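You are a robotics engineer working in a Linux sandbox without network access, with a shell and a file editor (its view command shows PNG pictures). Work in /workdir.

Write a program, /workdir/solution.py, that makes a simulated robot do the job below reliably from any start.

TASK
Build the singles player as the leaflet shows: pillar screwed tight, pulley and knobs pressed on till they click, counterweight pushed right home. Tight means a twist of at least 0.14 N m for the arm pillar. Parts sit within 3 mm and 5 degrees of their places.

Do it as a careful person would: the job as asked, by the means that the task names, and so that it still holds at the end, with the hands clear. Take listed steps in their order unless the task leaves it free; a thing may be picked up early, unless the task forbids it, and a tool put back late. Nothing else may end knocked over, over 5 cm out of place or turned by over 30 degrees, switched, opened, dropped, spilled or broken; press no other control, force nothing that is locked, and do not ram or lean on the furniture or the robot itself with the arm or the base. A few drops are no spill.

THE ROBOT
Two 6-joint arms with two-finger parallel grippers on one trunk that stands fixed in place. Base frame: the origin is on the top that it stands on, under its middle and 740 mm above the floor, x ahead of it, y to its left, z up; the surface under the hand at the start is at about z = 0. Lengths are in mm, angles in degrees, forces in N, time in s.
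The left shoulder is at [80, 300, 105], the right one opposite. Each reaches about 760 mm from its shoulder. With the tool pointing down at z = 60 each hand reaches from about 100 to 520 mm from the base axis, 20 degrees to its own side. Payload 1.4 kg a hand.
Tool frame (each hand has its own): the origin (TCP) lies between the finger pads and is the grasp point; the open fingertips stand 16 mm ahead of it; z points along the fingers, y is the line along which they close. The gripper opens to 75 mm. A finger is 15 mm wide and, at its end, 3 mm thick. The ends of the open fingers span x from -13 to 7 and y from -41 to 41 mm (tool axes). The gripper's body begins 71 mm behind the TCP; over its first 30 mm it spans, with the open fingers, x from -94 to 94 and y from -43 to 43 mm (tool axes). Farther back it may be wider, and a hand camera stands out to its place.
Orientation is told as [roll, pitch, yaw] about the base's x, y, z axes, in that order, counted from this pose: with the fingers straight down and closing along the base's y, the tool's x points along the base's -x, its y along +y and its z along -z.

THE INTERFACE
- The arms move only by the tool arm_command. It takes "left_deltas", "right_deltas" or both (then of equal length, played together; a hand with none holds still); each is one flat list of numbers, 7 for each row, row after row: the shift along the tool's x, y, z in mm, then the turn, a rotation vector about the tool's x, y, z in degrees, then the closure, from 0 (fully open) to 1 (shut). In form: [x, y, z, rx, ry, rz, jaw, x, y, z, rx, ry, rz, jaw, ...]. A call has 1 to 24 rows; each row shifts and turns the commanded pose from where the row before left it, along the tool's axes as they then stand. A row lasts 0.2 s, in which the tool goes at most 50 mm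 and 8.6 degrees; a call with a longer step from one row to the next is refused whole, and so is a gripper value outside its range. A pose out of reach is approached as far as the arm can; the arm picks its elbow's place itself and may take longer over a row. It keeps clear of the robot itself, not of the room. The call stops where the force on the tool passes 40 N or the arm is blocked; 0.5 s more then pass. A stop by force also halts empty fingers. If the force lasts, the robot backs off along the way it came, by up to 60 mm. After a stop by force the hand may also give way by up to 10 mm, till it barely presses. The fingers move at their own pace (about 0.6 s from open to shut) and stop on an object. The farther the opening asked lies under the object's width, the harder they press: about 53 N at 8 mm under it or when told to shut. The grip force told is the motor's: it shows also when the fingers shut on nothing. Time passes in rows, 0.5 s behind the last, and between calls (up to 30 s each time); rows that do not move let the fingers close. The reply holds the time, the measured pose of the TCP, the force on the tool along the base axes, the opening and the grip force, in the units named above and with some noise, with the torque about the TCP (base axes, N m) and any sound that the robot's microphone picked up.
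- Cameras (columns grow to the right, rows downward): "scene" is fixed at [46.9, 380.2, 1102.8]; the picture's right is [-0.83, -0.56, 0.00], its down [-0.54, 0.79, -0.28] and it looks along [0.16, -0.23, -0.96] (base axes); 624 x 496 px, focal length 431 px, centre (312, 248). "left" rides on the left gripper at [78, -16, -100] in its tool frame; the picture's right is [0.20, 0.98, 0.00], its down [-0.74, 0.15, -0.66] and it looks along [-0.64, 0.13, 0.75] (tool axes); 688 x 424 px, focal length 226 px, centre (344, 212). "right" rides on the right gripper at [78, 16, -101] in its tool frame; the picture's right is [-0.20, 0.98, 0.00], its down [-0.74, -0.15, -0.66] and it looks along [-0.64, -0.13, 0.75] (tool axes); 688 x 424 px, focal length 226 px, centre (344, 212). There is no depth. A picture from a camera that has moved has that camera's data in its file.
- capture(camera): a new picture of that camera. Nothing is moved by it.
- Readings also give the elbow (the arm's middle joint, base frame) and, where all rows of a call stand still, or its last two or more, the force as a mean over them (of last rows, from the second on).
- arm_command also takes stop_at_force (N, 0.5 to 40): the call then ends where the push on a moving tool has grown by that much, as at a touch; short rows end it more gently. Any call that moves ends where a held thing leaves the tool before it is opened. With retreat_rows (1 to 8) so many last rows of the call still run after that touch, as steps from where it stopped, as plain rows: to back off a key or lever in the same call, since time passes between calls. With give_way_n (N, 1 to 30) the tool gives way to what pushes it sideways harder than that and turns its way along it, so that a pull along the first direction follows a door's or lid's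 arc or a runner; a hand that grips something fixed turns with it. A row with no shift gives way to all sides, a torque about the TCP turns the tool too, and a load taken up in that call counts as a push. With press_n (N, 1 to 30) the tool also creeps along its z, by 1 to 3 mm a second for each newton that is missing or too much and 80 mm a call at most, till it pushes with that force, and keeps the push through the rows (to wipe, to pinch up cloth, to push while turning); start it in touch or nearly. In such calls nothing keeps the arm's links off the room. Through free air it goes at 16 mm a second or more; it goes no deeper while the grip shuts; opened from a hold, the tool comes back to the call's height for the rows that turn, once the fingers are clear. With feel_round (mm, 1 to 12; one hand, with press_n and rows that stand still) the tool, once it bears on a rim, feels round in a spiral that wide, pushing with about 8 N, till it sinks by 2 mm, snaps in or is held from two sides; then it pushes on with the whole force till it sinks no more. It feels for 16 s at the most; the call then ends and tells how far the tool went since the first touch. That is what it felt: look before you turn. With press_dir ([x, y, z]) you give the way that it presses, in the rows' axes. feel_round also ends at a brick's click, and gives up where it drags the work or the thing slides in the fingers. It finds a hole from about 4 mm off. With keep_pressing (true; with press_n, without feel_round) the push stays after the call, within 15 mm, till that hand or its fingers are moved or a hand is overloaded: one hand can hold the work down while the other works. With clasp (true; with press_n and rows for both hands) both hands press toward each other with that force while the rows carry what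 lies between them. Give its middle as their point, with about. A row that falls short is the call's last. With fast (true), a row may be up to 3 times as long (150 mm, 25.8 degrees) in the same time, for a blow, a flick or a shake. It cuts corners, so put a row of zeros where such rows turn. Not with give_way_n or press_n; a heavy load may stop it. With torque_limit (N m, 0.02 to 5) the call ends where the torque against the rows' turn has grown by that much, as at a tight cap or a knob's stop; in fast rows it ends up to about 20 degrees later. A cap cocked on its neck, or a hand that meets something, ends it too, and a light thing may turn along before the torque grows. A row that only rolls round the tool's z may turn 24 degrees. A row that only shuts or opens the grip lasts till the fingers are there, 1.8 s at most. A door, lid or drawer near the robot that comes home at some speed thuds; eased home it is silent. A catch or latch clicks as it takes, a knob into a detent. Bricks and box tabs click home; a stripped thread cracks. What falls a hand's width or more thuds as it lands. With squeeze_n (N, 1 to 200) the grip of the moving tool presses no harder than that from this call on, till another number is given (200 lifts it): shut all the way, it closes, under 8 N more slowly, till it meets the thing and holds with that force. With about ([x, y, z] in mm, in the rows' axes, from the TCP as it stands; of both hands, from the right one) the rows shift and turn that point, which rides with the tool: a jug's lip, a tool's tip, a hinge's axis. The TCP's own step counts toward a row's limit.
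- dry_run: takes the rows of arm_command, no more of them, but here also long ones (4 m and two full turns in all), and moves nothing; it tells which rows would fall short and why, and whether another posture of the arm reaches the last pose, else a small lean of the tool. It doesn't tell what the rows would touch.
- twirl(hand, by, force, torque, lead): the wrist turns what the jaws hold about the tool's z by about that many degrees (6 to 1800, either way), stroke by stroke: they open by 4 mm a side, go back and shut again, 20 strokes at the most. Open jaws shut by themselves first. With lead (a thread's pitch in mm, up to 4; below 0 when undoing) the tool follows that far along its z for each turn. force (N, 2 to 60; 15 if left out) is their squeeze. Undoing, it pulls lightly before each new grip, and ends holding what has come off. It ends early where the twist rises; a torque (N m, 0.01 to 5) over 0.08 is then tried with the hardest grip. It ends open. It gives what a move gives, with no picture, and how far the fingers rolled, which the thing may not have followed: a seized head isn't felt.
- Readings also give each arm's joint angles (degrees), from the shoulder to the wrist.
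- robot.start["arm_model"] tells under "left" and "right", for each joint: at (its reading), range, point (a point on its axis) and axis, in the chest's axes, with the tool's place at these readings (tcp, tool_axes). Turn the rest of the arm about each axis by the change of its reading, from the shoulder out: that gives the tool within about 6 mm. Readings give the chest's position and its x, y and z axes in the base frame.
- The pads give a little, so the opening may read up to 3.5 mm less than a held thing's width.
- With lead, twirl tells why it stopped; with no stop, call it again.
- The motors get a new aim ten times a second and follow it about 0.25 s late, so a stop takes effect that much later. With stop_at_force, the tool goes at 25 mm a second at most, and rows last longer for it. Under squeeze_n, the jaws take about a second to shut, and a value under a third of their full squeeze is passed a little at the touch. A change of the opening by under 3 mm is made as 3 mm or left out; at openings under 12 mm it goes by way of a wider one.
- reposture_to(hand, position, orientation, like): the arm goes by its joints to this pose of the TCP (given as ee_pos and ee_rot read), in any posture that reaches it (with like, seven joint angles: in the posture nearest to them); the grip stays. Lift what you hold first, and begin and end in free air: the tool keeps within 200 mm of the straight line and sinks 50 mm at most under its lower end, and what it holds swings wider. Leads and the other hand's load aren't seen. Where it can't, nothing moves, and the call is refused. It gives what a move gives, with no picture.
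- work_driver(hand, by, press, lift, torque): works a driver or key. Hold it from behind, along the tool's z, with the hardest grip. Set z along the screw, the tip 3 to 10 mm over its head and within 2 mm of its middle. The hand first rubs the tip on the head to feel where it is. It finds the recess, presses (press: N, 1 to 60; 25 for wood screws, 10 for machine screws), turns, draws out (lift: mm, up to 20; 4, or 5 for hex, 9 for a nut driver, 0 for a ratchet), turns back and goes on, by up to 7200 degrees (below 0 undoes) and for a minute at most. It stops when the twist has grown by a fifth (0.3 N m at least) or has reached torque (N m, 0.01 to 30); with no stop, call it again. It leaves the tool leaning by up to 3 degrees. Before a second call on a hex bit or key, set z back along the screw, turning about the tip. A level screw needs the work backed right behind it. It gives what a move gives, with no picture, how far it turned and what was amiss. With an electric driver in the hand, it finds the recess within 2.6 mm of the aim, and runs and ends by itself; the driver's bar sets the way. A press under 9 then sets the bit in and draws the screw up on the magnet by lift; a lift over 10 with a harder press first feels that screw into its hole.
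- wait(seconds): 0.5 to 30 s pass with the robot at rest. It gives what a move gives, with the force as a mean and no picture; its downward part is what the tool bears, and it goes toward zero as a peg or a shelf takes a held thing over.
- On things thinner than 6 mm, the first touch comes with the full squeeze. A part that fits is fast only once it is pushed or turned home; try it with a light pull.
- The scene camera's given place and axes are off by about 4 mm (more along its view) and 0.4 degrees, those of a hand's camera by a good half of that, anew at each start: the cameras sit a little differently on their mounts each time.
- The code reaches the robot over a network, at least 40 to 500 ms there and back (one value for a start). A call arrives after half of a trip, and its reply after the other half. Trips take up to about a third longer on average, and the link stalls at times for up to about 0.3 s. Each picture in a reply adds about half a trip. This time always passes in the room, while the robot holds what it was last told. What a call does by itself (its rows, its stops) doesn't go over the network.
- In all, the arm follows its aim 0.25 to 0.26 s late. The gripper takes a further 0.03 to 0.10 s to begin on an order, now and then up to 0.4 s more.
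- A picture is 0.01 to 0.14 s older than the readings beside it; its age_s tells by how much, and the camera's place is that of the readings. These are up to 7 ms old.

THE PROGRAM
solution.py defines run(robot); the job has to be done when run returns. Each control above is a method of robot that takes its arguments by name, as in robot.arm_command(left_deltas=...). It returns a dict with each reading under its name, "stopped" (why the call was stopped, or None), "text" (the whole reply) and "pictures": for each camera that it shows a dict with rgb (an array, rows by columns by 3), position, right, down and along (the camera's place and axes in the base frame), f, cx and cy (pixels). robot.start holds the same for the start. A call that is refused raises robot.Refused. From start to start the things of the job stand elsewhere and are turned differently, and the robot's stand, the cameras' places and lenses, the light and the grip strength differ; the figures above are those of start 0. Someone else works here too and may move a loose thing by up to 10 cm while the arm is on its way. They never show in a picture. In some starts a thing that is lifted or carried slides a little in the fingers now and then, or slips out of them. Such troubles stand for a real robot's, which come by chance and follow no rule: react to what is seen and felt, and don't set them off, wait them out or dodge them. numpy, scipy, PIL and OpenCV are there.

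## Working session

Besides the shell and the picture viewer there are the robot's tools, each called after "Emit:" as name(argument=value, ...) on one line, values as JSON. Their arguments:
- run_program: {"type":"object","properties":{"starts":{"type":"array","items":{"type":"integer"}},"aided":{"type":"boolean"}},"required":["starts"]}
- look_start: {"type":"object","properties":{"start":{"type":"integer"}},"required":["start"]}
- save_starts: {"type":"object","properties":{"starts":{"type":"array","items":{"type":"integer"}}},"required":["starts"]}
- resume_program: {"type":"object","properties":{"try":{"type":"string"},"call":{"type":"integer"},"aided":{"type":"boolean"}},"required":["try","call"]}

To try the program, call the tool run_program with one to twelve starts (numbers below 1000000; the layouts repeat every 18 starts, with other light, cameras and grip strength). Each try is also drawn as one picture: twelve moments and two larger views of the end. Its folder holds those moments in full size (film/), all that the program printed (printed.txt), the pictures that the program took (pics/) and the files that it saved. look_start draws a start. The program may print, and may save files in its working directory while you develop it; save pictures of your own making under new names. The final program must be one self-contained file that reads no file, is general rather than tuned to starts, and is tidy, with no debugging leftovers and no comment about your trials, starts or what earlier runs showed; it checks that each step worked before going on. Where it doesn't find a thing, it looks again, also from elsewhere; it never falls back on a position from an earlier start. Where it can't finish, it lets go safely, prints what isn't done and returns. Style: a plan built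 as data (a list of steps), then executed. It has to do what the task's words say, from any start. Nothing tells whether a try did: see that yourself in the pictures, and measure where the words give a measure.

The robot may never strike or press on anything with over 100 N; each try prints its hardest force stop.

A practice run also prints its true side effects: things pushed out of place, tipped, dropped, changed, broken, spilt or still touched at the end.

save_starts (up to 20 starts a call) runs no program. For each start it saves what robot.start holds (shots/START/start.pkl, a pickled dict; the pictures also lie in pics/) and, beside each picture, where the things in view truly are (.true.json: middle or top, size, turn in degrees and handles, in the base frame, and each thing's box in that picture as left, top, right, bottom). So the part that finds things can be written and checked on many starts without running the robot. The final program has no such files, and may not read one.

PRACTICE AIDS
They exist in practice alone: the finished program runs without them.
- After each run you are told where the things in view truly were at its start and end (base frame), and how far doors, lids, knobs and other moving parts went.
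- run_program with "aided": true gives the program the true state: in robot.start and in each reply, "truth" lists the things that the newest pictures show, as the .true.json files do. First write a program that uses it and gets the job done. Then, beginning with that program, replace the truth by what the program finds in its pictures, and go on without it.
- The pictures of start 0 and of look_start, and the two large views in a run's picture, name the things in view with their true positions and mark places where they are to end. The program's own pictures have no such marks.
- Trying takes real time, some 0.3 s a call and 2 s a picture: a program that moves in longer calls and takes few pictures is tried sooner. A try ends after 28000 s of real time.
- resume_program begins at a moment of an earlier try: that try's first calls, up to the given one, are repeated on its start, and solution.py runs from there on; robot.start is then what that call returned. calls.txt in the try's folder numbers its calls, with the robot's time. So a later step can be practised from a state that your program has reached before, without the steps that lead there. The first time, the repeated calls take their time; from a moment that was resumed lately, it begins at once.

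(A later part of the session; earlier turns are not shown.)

Emit:
run_program(starts=[36,37,38,40,41,42,43,44,45], aided=true)

```text
start 36: the program ran to its end; ended at 1317 s after 3710 calls; force stops 0; side effects: none; picture: runs/020_start36/film.png
truly, at the start (base frame, mm): walnut plinth middle [340.0, 160.0, 51.0], turned -90.0 degrees; platter hub middle [140.0, 534.0, 10.0], turned -26.0 degrees; idler wheel middle [207.0, -134.0, 17.0], turned 159.0 degrees; spoked platter middle [418.0, 526.0, 13.0], turned 24.0 degrees; singles adapter middle [146.0, 47.0, 7.0], turned -59.0 degrees; arm rest middle [450.0, -185.0, 32.0], turned -90.0 degrees; tone arm middle [358.0, -39.0, 19.0], turned -90.0 degrees; counterweight middle [355.0, -115.0, 23.0], turned -90.0 degrees; motor pulley middle [190.0, 457.0, 8.0], turned -87.0 degrees; arm pillar middle [492.0, -108.0, 21.0], turned 32.0 degrees; speed knob middle [337.0, -229.0, 17.0], turned -25.0 degrees; volume knob middle [287.0, -237.0, 17.0], turned 62.0 degrees; blue work mat middle [355.0, 160.0, 7.0], turned -90.0 degrees; singles player leaflet middle [644.0, 170.0, 133.0], turned -90.0 degrees
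truly, at the end (base frame, mm): walnut plinth middle [341.0, 161.0, 51.0], turned -90.0 degrees; spoked platter middle [345.0, 200.0, 71.0], turned 0.0 degrees; singles adapter middle [345.0, 200.0, 83.0], turned 2.0 degrees; arm rest middle [340.0, -6.0, 14.0], turned 133.0 degrees; tone arm middle [358.0, -39.0, 19.0], turned -90.0 degrees; counterweight middle [355.0, -114.0, 23.0], turned -90.0 degrees; arm pillar middle [398.0, 61.0, 75.0], turned -59.0 degrees; speed knob middle [337.0, -229.0, 17.0], turned -25.0 degrees; volume knob middle [287.0, -237.0, 17.0], turned 62.0 degrees; blue work mat middle [355.0, 161.0, 7.0], turned -90.0 degrees
T 549 rest the arm rest is not in its place
T 1339 rest there is no way to bring the arm rest to its seat
T 2129 rest there is no way to bring the arm rest to its seat
T 2915 rest there is no way to bring the arm rest to its seat
T 3707 rest there is no way to bring the arm rest to its seat
Stopped, as there is no way to bring the arm rest to its seat. Not fitted: arm rest, tone arm, counterweight, volume knob, speed knob.
calls 3710 pictures 108 wall 4185 cpu 147 sim 1317.3

start 37: the program ran to its end; ended at 1470 s after 1709 calls; force stops 0; side effects: none; picture: runs/020_start37/film.png
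truly, at the start (base frame, mm): walnut plinth middle [360.0, 252.0, 51.0], turned 10.0 degrees; platter hub middle [148.0, 536.0, 10.0], turned 19.0 degrees; idler wheel middle [146.0, -56.0, 9.0], turned -134.0 degrees; spoked platter middle [393.0, 615.0, 13.0], turned 178.0 degrees; singles adapter middle [236.0, -54.0, 15.0], turned 39.0 degrees; arm rest middle [450.0, -85.0, 32.0], turned -90.0 degrees; tone arm middle [358.0, 61.0, 19.0], turned -90.0 degrees; counterweight middle [355.0, -15.0, 23.0], turned -90.0 degrees; arm pillar middle [491.0, 22.0, 21.0], turned 170.0 degrees; speed knob middle [387.0, -129.0, 17.0], turned -100.0 degrees; volume knob middle [338.0, -107.0, 17.0], turned 48.0 degrees; blue work mat middle [355.0, 260.0, 7.0], turned -90.0 degrees; singles player leaflet middle [639.0, 277.0, 133.0], turned -90.0 degrees
truly, at the end (base frame, mm): walnut plinth middle [361.0, 252.0, 51.0], turned 10.0 degrees; platter hub middle [323.0, 250.0, 66.0], turned -60.0 degrees; idler wheel middle [287.0, 276.0, 55.0], turned -80.0 degrees; spoked platter middle [322.0, 250.0, 71.0], turned 99.0 degrees; singles adapter middle [323.0, 250.0, 83.0], turned 100.0 degrees; arm rest middle [431.0, 219.0, 54.0], turned 23.0 degrees; tone arm middle [360.0, 62.0, 19.0], turned -89.0 degrees; counterweight middle [355.0, -15.0, 23.0], turned -90.0 degrees; arm pillar middle [450.0, 326.0, 75.0], turned 127.0 degrees; blue work mat middle [356.0, 260.0, 7.0], turned -90.0 degrees
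T 441 pillar the fingers have come down on something
T 837 rest the arm rest does not go on
T 847 rest the arm rest is not where it was
T 858 rest no hand can get at the arm rest
T 1310 rest there is no way to bring the arm rest to its seat
T 1677 rest no hand can get at the arm rest
Stopped, as no hand can get at the arm rest. Not fitted: arm rest, tone arm, counterweight, volume knob, speed knob.
calls 1709 pictures 131 wall 4930 cpu 156 sim 1470.0

start 38: the program ran to its end; ended at 1666 s after 1030 calls; force stops 0; side effects: none; picture: runs/020_start38/film.png
truly, at the start (base frame, mm): walnut plinth middle [290.0, -190.0, 51.0], turned -90.0 degrees; brass bearing middle [64.0, 72.0, 5.0], turned -5.0 degrees; platter hub middle [40.0, -159.0, 10.0], turned 174.0 degrees; idler wheel middle [182.0, -450.0, 17.0], turned -2.0 degrees; spoked platter middle [340.0, 103.0, 13.0], turned -54.0 degrees; singles adapter middle [-28.0, -349.0, 7.0], turned 111.0 degrees; arm rest middle [400.0, -535.0, 32.0], turned -90.0 degrees; tone arm middle [308.0, -389.0, 19.0], turned -90.0 degrees; counterweight middle [305.0, -465.0, 23.0], turned -90.0 degrees; motor pulley middle [157.0, 124.0, 16.0], turned -91.0 degrees; arm pillar middle [451.0, -459.0, 21.0], turned -139.0 degrees; speed knob middle [359.0, -527.0, 17.0], turned -34.0 degrees; volume knob middle [269.0, -518.0, 17.0], turned 19.0 degrees
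truly, at the end (base frame, mm): walnut plinth middle [290.0, -190.0, 51.0], turned -90.0 degrees; brass bearing middle [295.0, -151.0, 51.0], turned -66.0 degrees; platter hub middle [295.0, -152.0, 66.0], turned 55.0 degrees; idler wheel middle [326.0, -121.0, 55.0], turned 72.0 degrees; spoked platter middle [295.0, -152.0, 71.0], turned -90.0 degrees; singles adapter middle [296.0, -152.0, 83.0], turned 40.0 degrees; arm rest middle [258.0, -290.0, 70.0], turned -89.0 degrees; tone arm middle [291.0, -295.0, 89.0], turned -89.0 degrees; counterweight middle [383.0, -289.0, 90.0], turned -89.0 degrees; arm pillar middle [349.0, -290.0, 75.0], turned -109.0 degrees; speed knob middle [359.0, -527.0, 17.0], turned -34.0 degrees; volume knob middle [269.0, -518.0, 17.0], turned 20.0 degrees; blue work mat middle [305.0, -190.0, 7.0], turned -90.0 degrees
T 1022 counterweight no hand has room to push the counterweight home
T 1024 counterweight no hand has room to push the counterweight home
T 1026 counterweight no hand has room to push the counterweight home
T 1028 counterweight no hand has room to push the counterweight home
Stopped, as no hand has room to push the counterweight home. Not fitted: counterweight, volume knob, speed knob.
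calls 1030 pictures 118 wall 5165 cpu 108 sim 1666.2

start 40: the program ran to its end; ended at 4070 s after 2006 calls; force stops 0; side effects: none; picture: runs/020_start40/film.png
truly, at the start (base frame, mm): walnut plinth middle [369.0, 141.0, 51.0], turned -84.0 degrees; brass bearing middle [99.0, 168.0, 5.0], turned 172.0 degrees; idler wheel middle [189.0, -157.0, 13.0], turned -165.0 degrees; spoked platter middle [439.0, 520.0, 13.0], turned 73.0 degrees; singles adapter middle [125.0, 28.0, 7.0], turned 151.0 degrees; arm rest middle [450.0, -185.0, 32.0], turned -90.0 degrees; tone arm middle [358.0, -39.0, 19.0], turned -90.0 degrees; counterweight middle [355.0, -115.0, 23.0], turned -90.0 degrees; motor pulley middle [271.0, 532.0, 16.0], turned -161.0 degrees; arm pillar middle [489.0, -135.0, 21.0], turned 57.0 degrees; speed knob middle [373.0, -235.0, 17.0], turned 126.0 degrees; volume knob middle [323.0, -162.0, 17.0], turned -177.0 degrees; blue work mat middle [355.0, 160.0, 7.0], turned -90.0 degrees; singles player leaflet middle [637.0, 169.0, 133.0], turned -91.0 degrees
truly, at the end (base frame, mm): walnut plinth middle [370.0, 141.0, 51.0], turned -84.0 degrees; platter hub middle [371.0, 179.0, 66.0], turned -119.0 degrees; idler wheel middle [398.0, 213.0, 55.0], turned -95.0 degrees; spoked platter middle [371.0, 179.0, 71.0], turned 6.0 degrees; singles adapter middle [371.0, 179.0, 83.0], turned -158.0 degrees; arm rest middle [350.0, 38.0, 70.0], turned -83.0 degrees; tone arm middle [396.0, 39.0, 99.0], turned -85.0 degrees; counterweight middle [355.0, -115.0, 23.0], turned -90.0 degrees; arm pillar middle [439.0, 48.0, 75.0], turned -93.0 degrees; speed knob middle [373.0, -235.0, 17.0], turned 126.0 degrees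; volume knob middle [323.0, -162.0, 17.0], turned -177.0 degrees; blue work mat middle [356.0, 160.0, 7.0], turned -90.0 degrees
T 177 hub the left arm was stopped
T 802 pillar the arm pillar is not where it was
T 934 pillar the arm pillar is not where it was
T 1060 pillar the plinth is not where it was
T 1344 arm the tone arm does not go on
T 1356 arm the tone arm is not where it was
Stopped, as the tone arm is nowhere to be seen. Not fitted: tone arm, counterweight, volume knob, speed knob.
calls 2006 pictures 384 wall 8060 cpu 537 sim 4070.2

start 41: the program ran to its end; ended at 1509 s after 888 calls; force stops 0; side effects: none; picture: runs/020_start41/film.png
truly, at the start (base frame, mm): walnut plinth middle [314.0, -37.0, 51.0], turned -78.0 degrees; brass bearing middle [258.0, 185.0, 13.0], turned -105.0 degrees; platter hub middle [90.0, 64.0, 10.0], turned -160.0 degrees; idler wheel middle [252.0, -335.0, 17.0], turned -138.0 degrees; spoked platter middle [396.0, 292.0, 13.0], turned 88.0 degrees; singles adapter middle [216.0, -268.0, 15.0], turned -84.0 degrees; arm rest middle [450.0, -385.0, 32.0], turned -90.0 degrees; tone arm middle [358.0, -240.0, 19.0], turned -90.0 degrees; counterweight middle [355.0, -315.0, 23.0], turned -90.0 degrees; motor pulley middle [242.0, 232.0, 16.0], turned -60.0 degrees; arm pillar middle [466.0, -346.0, 21.0], turned 165.0 degrees; speed knob middle [368.0, -429.0, 17.0], turned 135.0 degrees; volume knob middle [315.0, -385.0, 17.0], turned -90.0 degrees; blue work mat middle [355.0, -40.0, 7.0], turned -90.0 degrees; singles player leaflet middle [637.0, 0.0, 133.0], turned -89.0 degrees
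truly, at the end (base frame, mm): walnut plinth middle [315.0, -37.0, 51.0], turned -78.0 degrees; platter hub middle [312.0, 1.0, 66.0], turned -134.0 degrees; idler wheel middle [337.0, 38.0, 55.0], turned -141.0 degrees; spoked platter middle [312.0, 1.0, 71.0], turned 12.0 degrees; singles adapter middle [312.0, 2.0, 83.0], turned -13.0 degrees; arm rest middle [305.0, -141.0, 70.0], turned -78.0 degrees; tone arm middle [338.0, -138.0, 89.0], turned -78.0 degrees; counterweight middle [427.0, -115.0, 90.0], turned -79.0 degrees; arm pillar middle [393.0, -122.0, 75.0], turned -78.0 degrees; speed knob middle [368.0, -429.0, 17.0], turned 135.0 degrees; volume knob middle [315.0, -385.0, 17.0], turned -90.0 degrees
T 626 arm the tone arm does not go on
T 750 arm the tone arm does not go on
T 880 counterweight no hand has room to push the counterweight home
T 882 counterweight no hand has room to push the counterweight home
T 884 counterweight no hand has room to push the counterweight home
T 886 counterweight no hand has room to push the counterweight home
Stopped, as no hand has room to push the counterweight home. Not fitted: counterweight, volume knob, speed knob.
calls 888 pictures 129 wall 5867 cpu 99 sim 1509.0

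start 42: the program ran to its end; ended at 1845 s after 2789 calls; force stops 0; side effects: none; picture: runs/020_start42/film.png
truly, at the start (base frame, mm): walnut plinth middle [358.0, 32.0, 51.0], turned 2.0 degrees; brass bearing middle [139.0, 102.0, 5.0], turned -173.0 degrees; platter hub middle [135.0, 222.0, 10.0], turned -28.0 degrees; idler wheel middle [167.0, 30.0, 9.0], turned -127.0 degrees; spoked platter middle [387.0, 353.0, 13.0], turned 4.0 degrees; singles adapter middle [197.0, -277.0, 14.0], turned 40.0 degrees; arm rest middle [450.0, -335.0, 32.0], turned -90.0 degrees; tone arm middle [358.0, -189.0, 19.0], turned -90.0 degrees; counterweight middle [355.0, -265.0, 23.0], turned -90.0 degrees; motor pulley middle [225.0, 279.0, 16.0], turned -112.0 degrees; arm pillar middle [443.0, -240.0, 21.0], turned 109.0 degrees; speed knob middle [331.0, -379.0, 17.0], turned -132.0 degrees; volume knob middle [315.0, -335.0, 17.0], turned -90.0 degrees; blue work mat middle [355.0, 10.0, 7.0], turned -90.0 degrees; singles player leaflet middle [629.0, -11.0, 133.0], turned -91.0 degrees
truly, at the end (base frame, mm): walnut plinth middle [360.0, 33.0, 51.0], turned 2.0 degrees; platter hub middle [322.0, 37.0, 66.0], turned -160.0 degrees; idler wheel middle [290.0, 67.0, 55.0], turned -110.0 degrees; spoked platter middle [322.0, 37.0, 71.0], turned -88.0 degrees; singles adapter middle [322.0, 37.0, 83.0], turned 13.0 degrees; arm rest middle [426.0, 2.0, 60.0], turned -178.0 degrees; tone arm middle [359.0, -189.0, 19.0], turned -90.0 degrees; counterweight middle [356.0, -264.0, 23.0], turned -90.0 degrees; arm pillar middle [458.0, 95.0, 75.0], turned -11.0 degrees; speed knob middle [332.0, -379.0, 17.0], turned -132.0 degrees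; volume knob middle [316.0, -335.0, 17.0], turned -90.0 degrees
T 147 hub the left arm was stopped
T 839 rest the arm rest does not go on
T 853 rest the arm rest is not where it was
T 904 rest no hand can get at the arm rest
T 2219 rest there is no way to bring the arm rest to its seat
T 2721 rest no hand can get at the arm rest
Stopped, as no hand can get at the arm rest. Not fitted: arm rest, tone arm, counterweight, volume knob, speed knob.
calls 2789 pictures 155 wall 5854 cpu 168 sim 1845.0

start 43: the program ran to its end; ended at 1742 s after 1009 calls; force stops 0; side effects: none; picture: runs/020_start43/film.png
truly, at the start (base frame, mm): walnut plinth middle [340.0, -40.0, 51.0], turned -90.0 degrees; brass bearing middle [136.0, 135.0, 5.0], turned -17.0 degrees; platter hub middle [255.0, 320.0, 18.0], turned -99.0 degrees; idler wheel middle [193.0, -49.0, 14.0], turned 100.0 degrees; spoked platter middle [424.0, 305.0, 13.0], turned -132.0 degrees; singles adapter middle [185.0, -142.0, 11.0], turned 154.0 degrees; arm rest middle [450.0, -385.0, 32.0], turned -90.0 degrees; tone arm middle [358.0, -239.0, 19.0], turned -90.0 degrees; counterweight middle [355.0, -315.0, 23.0], turned -90.0 degrees; motor pulley middle [32.0, 132.0, 8.0], turned 15.0 degrees; arm pillar middle [496.0, -266.0, 21.0], turned -162.0 degrees; speed knob middle [354.0, -381.0, 17.0], turned -90.0 degrees; volume knob middle [315.0, -385.0, 17.0], turned -90.0 degrees; blue work mat middle [355.0, -40.0, 7.0], turned -90.0 degrees; singles player leaflet middle [626.0, -91.0, 133.0], turned -90.0 degrees
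truly, at the end (base frame, mm): walnut plinth middle [344.0, -39.0, 51.0], turned -90.0 degrees; platter hub middle [349.0, -1.0, 66.0], turned -144.0 degrees; idler wheel middle [379.0, 31.0, 55.0], turned 145.0 degrees; spoked platter middle [348.0, 0.0, 71.0], turned -179.0 degrees; singles adapter middle [349.0, -1.0, 83.0], turned 112.0 degrees; arm rest middle [312.0, -139.0, 70.0], turned -89.0 degrees; tone arm middle [365.0, -239.0, 19.0], turned -90.0 degrees; counterweight middle [356.0, -314.0, 23.0], turned -90.0 degrees; motor pulley middle [397.0, 49.0, 56.0], turned 16.0 degrees; arm pillar middle [403.0, -139.0, 75.0], turned -100.0 degrees; speed knob middle [355.0, -381.0, 17.0], turned -90.0 degrees; volume knob middle [316.0, -385.0, 17.0], turned -90.0 degrees
T 599 arm the tone arm does not go on
T 737 arm the tone arm does not go on
T 868 arm the tone arm does not go on
T 997 arm the tone arm does not go on
Stopped, as the tone arm does not go on. Not fitted: tone arm, counterweight, volume knob, speed knob.
calls 1009 pictures 143 wall 7450 cpu 118 sim 1742.2

start 44: the program ran to its end; ended at 2616 s after 960 calls; force stops 0; side effects: none; picture: runs/020_start44/film.png
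truly, at the start (base frame, mm): walnut plinth middle [308.0, -224.0, 51.0], turned 84.0 degrees; brass bearing middle [98.0, 98.0, 5.0], turned 152.0 degrees; platter hub middle [68.0, -115.0, 10.0], turned -80.0 degrees; idler wheel middle [250.0, -585.0, 17.0], turned -90.0 degrees; spoked platter middle [437.0, 101.0, 13.0], turned -170.0 degrees; singles adapter middle [211.0, -520.0, 15.0], turned 134.0 degrees; arm rest middle [450.0, -585.0, 32.0], turned -90.0 degrees; tone arm middle [474.0, -290.0, 19.0], turned -174.0 degrees; counterweight middle [355.0, -515.0, 23.0], turned -90.0 degrees; motor pulley middle [211.0, 89.0, 16.0], turned 117.0 degrees; arm pillar middle [483.0, -540.0, 21.0], turned 70.0 degrees; speed knob middle [332.0, -561.0, 17.0], turned 176.0 degrees; volume knob middle [248.0, -634.0, 17.0], turned -179.0 degrees; blue work mat middle [355.0, -240.0, 7.0], turned -90.0 degrees
truly, at the end (base frame, mm): walnut plinth middle [308.0, -224.0, 51.0], turned 84.0 degrees; platter hub middle [300.0, -261.0, 66.0], turned -151.0 degrees; idler wheel middle [265.0, -289.0, 55.0], turned -10.0 degrees; spoked platter middle [431.0, -90.0, 45.0], turned -169.0 degrees; singles adapter middle [211.0, -520.0, 15.0], turned 134.0 degrees; arm rest middle [450.0, -585.0, 32.0], turned -90.0 degrees; tone arm middle [474.0, -290.0, 19.0], turned -174.0 degrees; counterweight middle [355.0, -515.0, 23.0], turned -90.0 degrees; motor pulley middle [245.0, -305.0, 56.0], turned 35.0 degrees; arm pillar middle [481.0, -538.0, 21.0], turned 137.0 degrees; speed knob middle [332.0, -561.0, 17.0], turned 176.0 degrees; volume knob middle [248.0, -634.0, 17.0], turned -179.0 degrees; blue work mat middle [355.0, -240.0, 7.0], turned -90.0 degrees
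T 301 platter the right arm was stopped on its way
T 467 platter the spoked platter is nowhere to be seen
T 634 platter the spoked platter is nowhere to be seen
T 799 platter the spoked platter is nowhere to be seen
T 958 platter the spoked platter is nowhere to be seen
Stopped, as the spoked platter is nowhere to be seen. Not fitted: spoked platter, singles adapter, arm pillar, arm rest, tone arm, counterweight, volume knob, speed knob.
calls 960 pictures 297 wall 4302 cpu 491 sim 2615.6

start 45: the program ran to its end; ended at 854 s after 452 calls; force stops 0; side effects: none; picture: runs/020_start45/film.png
truly, at the start (base frame, mm): walnut plinth middle [340.0, 60.0, 51.0], turned -90.0 degrees; brass bearing middle [217.0, 247.0, 13.0], turned -176.0 degrees; platter hub middle [255.0, 328.0, 18.0], turned -90.0 degrees; idler wheel middle [111.0, -39.0, 9.0], turned -125.0 degrees; spoked platter middle [471.0, 402.0, 13.0], turned 73.0 degrees; singles adapter middle [185.0, 57.0, 11.0], turned 42.0 degrees; arm rest middle [450.0, -285.0, 32.0], turned -90.0 degrees; tone arm middle [404.0, -150.0, 19.0], turned 93.0 degrees; counterweight middle [355.0, -215.0, 23.0], turned -90.0 degrees; motor pulley middle [188.0, 414.0, 8.0], turned -9.0 degrees; arm pillar middle [470.0, -240.0, 21.0], turned 102.0 degrees; speed knob middle [429.0, -339.0, 17.0], turned 0.0 degrees; volume knob middle [294.0, -285.0, 17.0], turned -94.0 degrees; blue work mat middle [355.0, 60.0, 7.0], turned -90.0 degrees; singles player leaflet middle [626.0, 56.0, 133.0], turned -90.0 degrees
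truly, at the end (base frame, mm): walnut plinth middle [340.0, 60.0, 51.0], turned -90.0 degrees; platter hub middle [345.0, 98.0, 66.0], turned -118.0 degrees; idler wheel middle [376.0, 129.0, 55.0], turned -34.0 degrees; spoked platter middle [344.0, 99.0, 71.0], turned 90.0 degrees; singles adapter middle [345.0, 98.0, 83.0], turned 12.0 degrees; arm rest middle [450.0, -285.0, 32.0], turned -90.0 degrees; tone arm middle [404.0, -150.0, 19.0], turned 93.0 degrees; counterweight middle [355.0, -215.0, 23.0], turned -90.0 degrees; motor pulley middle [394.0, 147.0, 56.0], turned -40.0 degrees; arm pillar middle [470.0, -240.0, 21.0], turned 102.0 degrees; speed knob middle [429.0, -339.0, 17.0], turned 0.0 degrees; volume knob middle [297.0, -283.0, 17.0], turned -97.0 degrees
T 396 pillar the right arm cannot reach there
T 410 pillar the arm pillar is not where it was
T 423 pillar the arm pillar is not where it was
T 436 pillar the arm pillar is not where it was
T 449 pillar the arm pillar is not where it was
Stopped, as the arm pillar is not where it was. Not fitted: arm pillar, arm rest, tone arm, counterweight, volume knob, speed knob.
calls 452 pictures 98 wall 1874 cpu 251 sim 853.6
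```

```bash
cd /workdir; ls; ls runs | tail -30; wc -l src/* dev/*.py; cat build.sh
```

```text
__pycache__
build.sh
dev
pics
runs
shots
solution.py
src
start0
015_start21
015_start22
015_start23
015_start24
015_start25
015_start26
016_start18
016_start20
016_start23
016_start25
017_start27
017_start28
017_start29
017_start30
017_start31
017_start32
017_start33
017_start34
017_start35
018_start3
019_start3
020_start36
020_start37
020_start38
020_start40
020_start41
020_start42
020_start43
020_start44
020_start45
   275 src/a_geom.py
   128 src/b_kit.py
   195 src/c_sight.py
   309 src/d_arm.py
   281 src/e_cell.py
   198 src/f_find.py
   206 src/g_plan.py
   407 src/h_job.py
    37 dev/ba.py
    10 dev/crop.py
    14 dev/d1.py
    13 dev/d2.py
    11 dev/d3.py
    42 dev/d4.py
    16 dev/d5.py
    10 dev/d6.py
    11 dev/d7.py
    18 dev/d8.py
    11 dev/d9.py
    22 dev/dc.py
    11 dev/dc2.py
     6 dev/dc3.py
    12 dev/dc4.py
    30 dev/de.py
     8 dev/de2.py
    10 dev/de3.py
    22 dev/de4.py
    10 dev/de5.py
     7 dev/de6.py
    10 dev/de7.py
    36 dev/dims.py
     6 dev/dl.py
    11 dev/dm.py
     7 dev/dn.py
    24 dev/ds.py
    22 dev/dt.py
    20 dev/dt2.py
     9 dev/du.py
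    20 dev/dv.py
     6 dev/ed.py
   208 dev/h_job_old.py
    76 dev/hook.py
    24 dev/jl.py
    22 dev/k1.py
    15 dev/k2.py
    37 dev/k3.py
    35 dev/kin.py
     8 dev/lg.py
    30 dev/lib0.py
    73 dev/lib1.py
    93 dev/log.py
     1 dev/opt.py
     5 dev/prof.py
    30 dev/pv.py
    13 dev/rect.py
     9 dev/rp.py
    13 dev/s1.py
    11 dev/s10.py
     4 dev/s2.py
    10 dev/s3.py
    13 dev/s4.py
    20 dev/s5.py
    16 dev/s6.py
    14 dev/s7.py
     4 dev/s8.py
    27 dev/s9.py
    13 dev/sheet.py
  1999 dev/sol.py
  2075 dev/solh.py
    20 dev/survey.py
    10 dev/t1.py
    48 dev/t10.py
    53 dev/t11.py
    12 dev/t2.py
    15 dev/t3.py
    19 dev/t4.py
    39 dev/t5.py
    29 dev/t6.py
    27 dev/t7.py
    12 dev/t8.py
    25 dev/t9.py
   139 dev/vis1.py
    12 dev/why.py
    26 dev/why2.py
    24 dev/x1.py
    14 dev/x2.py
    67 dev/x3.py
    28 dev/x4.py
    14 dev/x5.py
     8 dev/x6.py
  8040 total
#!/bin/bash
# usage: build.sh [dev add-on files]
cd /workdir; cat src/[a-z]_*.py > dev/sol.py; cat dev/sol.py "$@" > solution.py; cat dev/sol.py dev/hook.py > dev/solh.py; python3 -m py_compile solution.py; wc -l dev/sol.py
```

```bash
cd /workdir; cat src/a_geom.py src/b_kit.py
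```

```text
"""Builds the singles player from its kit, with two soft arms that work by sight and feel.

The arms first calibrate themselves on the plinth and the mat and find the parts by fitting
models to their pictures. Then they work through PLAN, one part after the other.
Lengths are in mm and angles in degrees; a pose is a 4 x 4 matrix.
"""
import copy
import itertools
import re
from collections import namedtuple
from contextlib import suppress
from dataclasses import dataclass, replace
from operator import attrgetter

import cv2
import numpy as np
from scipy.optimize import least_squares
from scipy.spatial import ConvexHull
from scipy.spatial.transform import Rotation


class Trouble(Exception):
    """A move did not work out as it was meant to."""


class Adrift(Trouble):
    """The plinth has been moved."""


class Astray(Trouble):
    """A part is not where, or not as, it was thought to be."""


# ---------------------------------------------------------------- poses and solids

EYE = np.eye(4)
UP = np.array([0., 0., 1.])


def shift(x=0., y=0., z=0.):
    T = EYE.copy()
    T[:3, 3] = x, y, z
    return T


def turn(i, j, angle):
    T = EYE.copy()
    T[i, i] = T[j, j] = np.cos(np.radians(angle))
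    T[j, i] = np.sin(np.radians(angle))
    T[i, j] = -T[j, i]
    return T


def rx(angle):
    return turn(1, 2, angle)


def ry(angle):
    return turn(2, 0, angle)


def rz(angle):
    return turn(0, 1, angle)


def twist(v):
    """The pose that a shift and a rotation vector make."""
    T = shift(*v[:3])
    T[:3, :3] = cv2.Rodrigues(np.radians(np.asarray(v[3:], float)))[0]
    return T


def untwist(T):
    w = np.array([T[2, 1] - T[1, 2], T[0, 2] - T[2, 0], T[1, 0] - T[0, 1]]) / 2
    sine = norm(w)
    angle = np.degrees(np.arctan2(sine, (np.trace(T) - 2) / 2))
    return np.r_[T[:3, 3], w * angle / max(sine, 1e-12)]


def inv(T):
    out = EYE.copy()
    out[:3, :3] = T[:3, :3].T
    out[:3, 3] = -T[:3, 3] @ T[:3, :3]
    return out


def move(T, points):
    return np.asarray(points) @ T[:3, :3].T + T[:3, 3]


def unmove(T, points):
    return (points - T[:3, 3]) @ T[:3, :3]


def norm(v):
    return np.sqrt(np.einsum('...i,...i', v, v))


def unit(v):
    return v / np.maximum(norm(v), 1e-12)[..., None]


def angle_between(a, b):
    return np.degrees(np.arccos(np.clip(unit(a) @ unit(b), -1, 1)))


def heading(v):
    return np.degrees(np.arctan2(v[1], v[0]))


def levelled(X, z):
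    """The pose X set upright at height z."""
    return shift(X[0, 3], X[1, 3], z) @ rz(heading(X[:, 0]))


def untilted(X):
    """The turn of X, with its steepest axis set plumb."""
    steepest = X[:3, np.argmax(abs(X[2, :3]))]
    axis = np.cross(steepest * np.sign(steepest[2]), UP)
    return twist(np.r_[0, 0, 0, unit(axis) * np.degrees(np.arcsin(norm(axis)))]) @ shift(*-X[:3, 3]) @ X


def dotted(lines, step):
    """Points along straight lines, and the lines' direction at each."""
    points, ways = [np.zeros((0, 3))], [np.zeros((0, 3))]
    for a, b in lines:
        a, b = np.asarray(a, float), np.asarray(b, float)
        n = max(1, int(norm(b - a) / step))
        points.append(a + (np.arange(n)[:, None] + .5) / n * (b - a))
        ways.append(np.tile(unit(b - a), (n, 1)))
    return np.vstack(points), np.vstack(ways)


def loop(corners):
    return list(zip(corners, corners[1:] + corners[:1]))


def circle(radius, z, n):
    a = np.arange(n) * 2 * np.pi / n
    return np.c_[radius * np.cos(a), radius * np.sin(a), z + 0 * a]


class Solid:
    """A convex body, or a ring if it has a bore along its own z; `at` places it, and `lines` show on it."""

    def __init__(self, corners, at=EYE, bore=0., colour=None, lines=(), step=1.2):
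        corners = np.asarray(corners, float)
        hull = ConvexHull(corners)
        self.at, self.bore, self.colour = at, bore, colour
        self.corners = corners[hull.vertices]
        self.planes = hull.equations[np.unique(hull.equations.round(3), axis=0, return_index=True)[1]]
        self.middle = (corners.min(0) + corners.max(0)) / 2
        self.centre, self.radius = move(at, self.middle), norm(corners - self.middle).max()
        creases = [corners[np.delete(face, k)] for i, face in enumerate(hull.simplices)
                   for k, j in enumerate(hull.neighbors[i])
                   if i < j and hull.equations[i, :3] @ hull.equations[j, :3] < .999]
        self.dots = np.vstack([self.corners, dotted(creases, max(3.5, self.radius / 12))[0]])
        self.rims = dotted(lines, step)

    def moved(self, T):
        other = copy.copy(self)
        other.at, other.centre = T @ self.at, move(T, self.centre)
        return other

    def gap(self, points):
        """How far each point lies outside, at least."""
        p = unmove(self.at, points)
        gaps = (p @ self.planes[:, :3].T + self.planes[:, 3]).max(-1)
        return np.maximum(gaps, self.bore - norm(p[..., :2])) if self.bore else gaps

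    def hides(self, eye, points, grow=0.):
        """Which points this body screens from the eye."""
        eye = unmove(self.at, eye)
        rays = unmove(self.at, points) - eye
        far = norm(rays)
        rays /= far[:, None]
        to = self.middle - eye
        near = np.flatnonzero(to @ to - (rays @ to) ** 2 < (self.radius + grow) ** 2)
        hidden = np.zeros(len(points), bool)
        if len(near):
            rays = rays[near]
            slope = rays @ self.planes[:, :3].T
            meet = (grow - .05 - self.planes[:, :3] @ eye - self.planes[:, 3]) / (slope + 1e-12)
            enter = np.where(slope < 0, meet, 0).max(1)
            leave = np.minimum(np.where(slope >= 0, meet, 1e9).min(1), far[near] - .3)
            widest = np.maximum(*(norm((eye + rays * t[:, None])[:, :2]) for t in (enter, leave)))
            hidden[near] = (enter < leave) & (widest >= self.bore - grow)
        return hidden

    def limbs(self, eye):
        """The lines of the outline that depend on where it is seen from."""
        return []

    def edges(self, eye):
        points, ways = dotted(self.limbs(unmove(self.at, eye)), 1.2)
        return (move(self.at, np.vstack([self.rims[0], points])),
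                np.vstack([self.rims[1], ways]) @ self.at[:3, :3].T)


class Lathe(Solid):
    """A turned body, given by (radius, z) pairs; marks are further circles that show."""

    def __init__(self, profile, marks=(), **more):
        widest = max(r for r, _ in profile)
        sides = 12 if widest < 5 else 24 if widest < 50 else 48
        super().__init__(np.vstack([circle(r, z, sides) for r, z in profile]), **more)
        self.profile = profile
        rims = np.vstack([circle(r, z, int(14 + 24 * np.sqrt(max(r - 2, 0)))) for r, z in [*profile, *marks]])
        self.rims = rims, unit(np.cross(UP, rims))
        if self.bore:
            self.dots = np.vstack([self.dots, *(circle(self.bore, z, 48) for _, z in profile)])

    def limbs(self, eye):
        lines = []
        for (r0, z0), (r1, z1) in zip(self.profile, self.profile[1:]):
            cosine = (r0 + (r1 - r0) * (eye[2] - z0) / (z1 - z0)) / max(norm(eye[:2]), 1e-6)
            if abs(cosine) < 1 and z1 - z0 > 2.5:
                for side in (1, -1):
                    T = rz(heading(eye) + side * np.degrees(np.arccos(cosine)))
                    lines.append(move(T, [(r0, 0, z0), (r1, 0, z1)]))
        return lines


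class Box(Solid):
    """A box whose upright edges may be rounded; marks are further lines that show."""

    def __init__(self, low, high, rounded=0., marks=(), **more):
        (x0, y0, z0), (x1, y1, z1) = low, high
        self.rounded, self.span = rounded, (z0, z1)
        self.posts = np.array([(x1, y1), (x0, y1), (x0, y0), (x1, y0)]) - rounded * np.array(
            [(1, 1), (-1, 1), (-1, -1), (1, -1)])
        ring = [post + rounded * np.array([np.cos(a), np.sin(a)]) for i, post in enumerate(self.posts)
                for a in (i + np.linspace(0, 1, 4 if rounded else 1)) * np.pi / 2]
        lines = [line for z in self.span for line in loop([(*p, z) for p in ring])]
        uprights = [] if rounded else [((*p, z0), (*p, z1)) for p in ring]
        super().__init__([(*p, z) for p in ring for z in self.span], lines=[*lines, *uprights, *marks], **more)

    def limbs(self, eye):
        lines = []
        for (i, post), side in itertools.product(enumerate(self.posts if self.rounded else []), (1, -1)):
            away = eye[:2] - post
            a = np.radians(heading(away)) + side * np.arccos(min(1, self.rounded / norm(away)))
            if (a - i * np.pi / 2) % (2 * np.pi) < np.pi / 2:
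                lines.append([(*(post + self.rounded * np.array([np.cos(a), np.sin(a)])), z) for z in self.span])
        return lines


def placed(solids, T):
    return [solid.moved(T) for solid in solids]


def dots_of(solids):
    return np.vstack([move(solid.at, solid.dots) for solid in solids])


class Obstacles:
    """Solids that stand on the table, gathered for quick questions about the room between them."""

    def __init__(self, solids):
        self.solids = solids
        self.centres = np.array([s.centre for s in solids])
        self.radii = np.array([s.radius for s in solids])
        self.dots = [move(s.at, s.dots) for s in solids]

    def room(self, movers, enough, hopeless=0.):
        """The least gap to the moving solids; it counts no further than `enough`."""
        least = enough
        for mover in movers:
            dots = move(mover.at, mover.dots)
            for i in np.flatnonzero(mover.gap(self.centres) - self.radii < least):
                if self.solids[i].gap(mover.centre) - mover.radius < least:
                    least = min(least, self.solids[i].gap(dots).min(), mover.gap(self.dots[i]).min())
                    if least < hopeless:
                        return least
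        return least


# ---------------------------------------------------------------- the kit and the leaflet's steps

MAT_TOP, CRADLE_BED, PLINTH_TOP = 8., 11., 46.
TABLE_END = 600.    # how far the table reaches to either side of the mat's middle
SPINDLE, IDLER_POST, MOTOR = shift(-38.1, 5.1), shift(-68.8, 36), shift(-87.2, 54.4)
STUD, SOCKET = shift(100.3, 58.3), shift(100.4, -32)
VOLUME_SHAFT, SPEED_SHAFT = shift(45, -84.1), shift(-112.2, -86.3)


def rod(radius, z0, z1, **more):
    return Lathe([(radius, z0), (radius, z1)], **more)


def ring(radius, bore, height, **more):
    return rod(radius, 0, height, bore=bore, marks=[(bore, 0), (bore, height)], **more)


def frame(x, y, z):
    return loop([(x, y, z), (-x, y, z), (-x, -y, z), (x, -y, z)])


PLINTH = [Box((-135, -107.9, -30.4), (135, 107.9, 0), 7.5, step=3, colour='brown'),
          rod(3.5, 0, 46.5, at=SPINDLE), rod(3, 0, 18.3, at=IDLER_POST),
          rod(2.5, 0, 12.5, at=MOTOR), rod(7.6, 0, 1, at=MOTOR),
          rod(4.1, 0, 12.8, at=STUD), rod(16, 0, 1.1, at=STUD),
          rod(3, 0, 9.9, at=VOLUME_SHAFT), rod(3, 0, 10, at=SPEED_SHAFT),
          Box((-12.2, -10.25, 0), (12.2, 10.25, 11.7), 2, frame(8.4, 6.3, 11.7), at=SOCKET)]
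MAT = [Box((-155, -410, -8), (155, 410, 0), 20, step=6, colour='blue')]
CRADLE = [Box((-14, -15, 0), (14, 15, 6), at=shift(y=-275))]
LEAFLET = [Solid([(x, y, z) for x, z in ((0, 0), (135, 265), (193, 0)) for y in (-210, 210)], colour='white')]
TABLE = Box((-70, -900, -40), (900, 900, 0), step=100)
STAND = [rod(49, 0, 45), rod(38, 45, 115), Solid(np.vstack([circle(24, 100, 8), circle(30, 650, 8) - (190, 0, 0)])),
         *(Box((23, y - 101, 0), (97, y + 101, 12), step=100) for y in (300, -300))]


@dataclass(eq=False)
class Part:
    """A loose part. Its own frame has z along its bore or post, and its foot at z = 0."""
    name: str
    solids: list            # the fingers take the first of them
    band: tuple             # the stretch of z where they may take it
    folds: int = 0          # how many ways round it fits; 0 for any
    sides: tuple = ()       # if it is not round: the turns about z from which it can be taken
    two_faced: bool = False  # the same either way up
    spare: float = 1.7      # how far the fingertips stay above its underside

    def width(self, side):
        return np.ptp(move(rz(-side), self.solids[0].corners)[:, 1])

    def lowest(self, X):
        return min(move(X @ solid.at, solid.corners)[:, 2].min() for solid in self.solids)

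    def middle(self, X):
        return move(X, self.solids[0].middle)

    def yaws(self, attitude, step):
        """The turns about the upright, so far apart, that make a difference to the part in that attitude."""
        if abs(attitude[2, 2]) < .5:
            return range(0, 180 if self.two_faced else 360, step)
        return range(0, 360 // self.folds if self.folds else 1, step)

    def attitudes(self):
        """The ways in which it may come to rest, upright first."""
        ways = [EYE, ry(90)] + [ry(180)] * (not self.two_faced) + [ry(-90), rx(90)] * bool(self.folds)
        extents = [np.ptp(dots_of(placed(self.solids, way)), axis=0) for way in ways]
        return [way for way, size in zip(ways, extents) if way is EYE or size[2] < 2 * size.min()]


ALONG_TUBE = shift(0, 0, 12) @ rx(-90)
PIVOT_TO_WEIGHT, WEIGHT_LENGTH = 27., 18.3      # the first from the pivot's front to the seated weight's
BEARING = Part('brass bearing', [Lathe([(13.45, 0), (13.9, .45), (13.9, 9.55), (13.45, 10)], [(3.9, 0), (3.9, 10)],
                                       colour='yellow')], (0, 10), two_faced=True)
HUB = Part('platter hub', [rod(26, 0, 10, marks=[(4, 0)], colour='black'),
                           Lathe([(15.1, 10), (15.1, 18.5), (13.6, 20)], [(3.7, 20)], colour='black')], (0, 10))
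PULLEY = Part('motor pulley', [Lathe([(8, 0), (8, 14.85), (7.25, 16)], [(3.3, 0)], colour='yellow')], (0, 16))
IDLER = Part('idler wheel', [rod(17, 0, 17.2, marks=[(3.8, 0), (3.8, 17.2)], colour='orange')], (0, 17),
             two_faced=True)
PLATTER = Part('spoked platter', [ring(24.9, 15.7, 10, colour='grey'), ring(86, 64.6, 10, colour='grey'),
                                  *(Box((24, -7.5, 1), (64.6, 7.5, 9), step=2.5, at=rz(a), colour='grey')
                                    for a in (45, 135, 225, 315))],
               (0, 10), folds=4, sides=(0, 90, 180, 270), two_faced=True)
ADAPTER = Part('singles adapter', [Lathe([(18.5, 0), (18.5, 9.9), (15.1, 14.4)], [(3.7, 14.4), (3.7, 0)],
                                         colour='yellow')], (0, 10))
PILLAR = Part('arm pillar', [Lathe([(13.2, 0), (13.2, 29), (12.2, 30)], [(4.5, 0)], colour='grey'),
                             Lathe([(3, 30), (3, 52.7), (1.8, 54)], colour='grey')], (6, 30))
REST = Part('arm rest', [Box((-8, -5.9, 0), (8, 5.9, 39.4), colour='black'),
                         *(Box((x, -5.9, 39.4), (x + 2.4, 5.9, 48.5), colour='black') for x in (-8, 5.6))],
            (18, 39), folds=2, sides=(0, 90, 180, 270))
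TONE_ARM = Part('tone arm', [rod(11.4, 0, 22, marks=[(3.4, 22)], colour='black'),
                             rod(4.25, -124.8, -11, at=ALONG_TUBE, colour='grey'),
                             rod(6.5, 10, 15.6, at=ALONG_TUBE, colour='black'),
                             rod(3.7, 15.6, 41.3, at=ALONG_TUBE, colour='grey'),
                             Box((-8.9, -156.3, 13), (8.9, -124.8, 16.6), colour='black'),
                             Box((-6.4, -154.2, 0), (6.4, -133.5, 13), colour='red'),
                             Box((8.9, -146.4, 14.6), (21.1, -141.7, 15.8), colour='black')],
                (0, 22), folds=1, sides=(90, 270, 65, 115, 245, 295))
WEIGHT = Part('counterweight', [rod(12, 0, WEIGHT_LENGTH, marks=[(5.6, 0), (5.6, WEIGHT_LENGTH)], colour='black')],
              (0, 18), two_faced=True, spare=6)
VOLUME_KNOB = Part('volume knob', [rod(14.1, 0, 18, marks=[(4, 0)], colour='cream')], (0, 18))
SPEED_KNOB = Part('speed knob', [rod(10.2, 0, 18, marks=[(4, 0)], colour='red')], (0, 18))


@dataclass(eq=False)
class Step:
    part: Part
    how: str            # 'slip' on, 'press' on, 'click' on, 'screw' on, or 'squeeze' on from behind
    seat: np.ndarray    # where it ends, in the plinth's frame
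    travel: float       # how far it slides along its own z from the first touch to its seat
    stiff: float = 0.   # the last stretch of that way, which takes more than a light push


PLAN = [
    Step(BEARING, 'press', SPINDLE, 46.5, 39),
    Step(HUB, 'slip', SPINDLE @ shift(z=10), 36.5),
    Step(PULLEY, 'click', MOTOR @ shift(z=2), 10.5, 3.5),
    Step(IDLER, 'slip', IDLER_POST, 18.3),
    Step(PLATTER, 'slip', SPINDLE @ shift(z=20), 10),
    Step(ADAPTER, 'slip', SPINDLE @ shift(z=30), 16.5),
    Step(PILLAR, 'screw', STUD @ shift(z=2), 10.8, 4.2),
    Step(REST, 'slip', SOCKET, 11.7),
    Step(TONE_ARM, 'slip', STUD @ shift(z=32), 24),
    Step(WEIGHT, 'squeeze', STUD @ shift(z=32) @ ALONG_TUBE @ shift(z=15.6), 25.7, 19),
    Step(VOLUME_KNOB, 'click', VOLUME_SHAFT, 10, 3.5),
    Step(SPEED_KNOB, 'click', SPEED_SHAFT, 10, 3.5),
]
PARTS = [step.part for step in PLAN]
```

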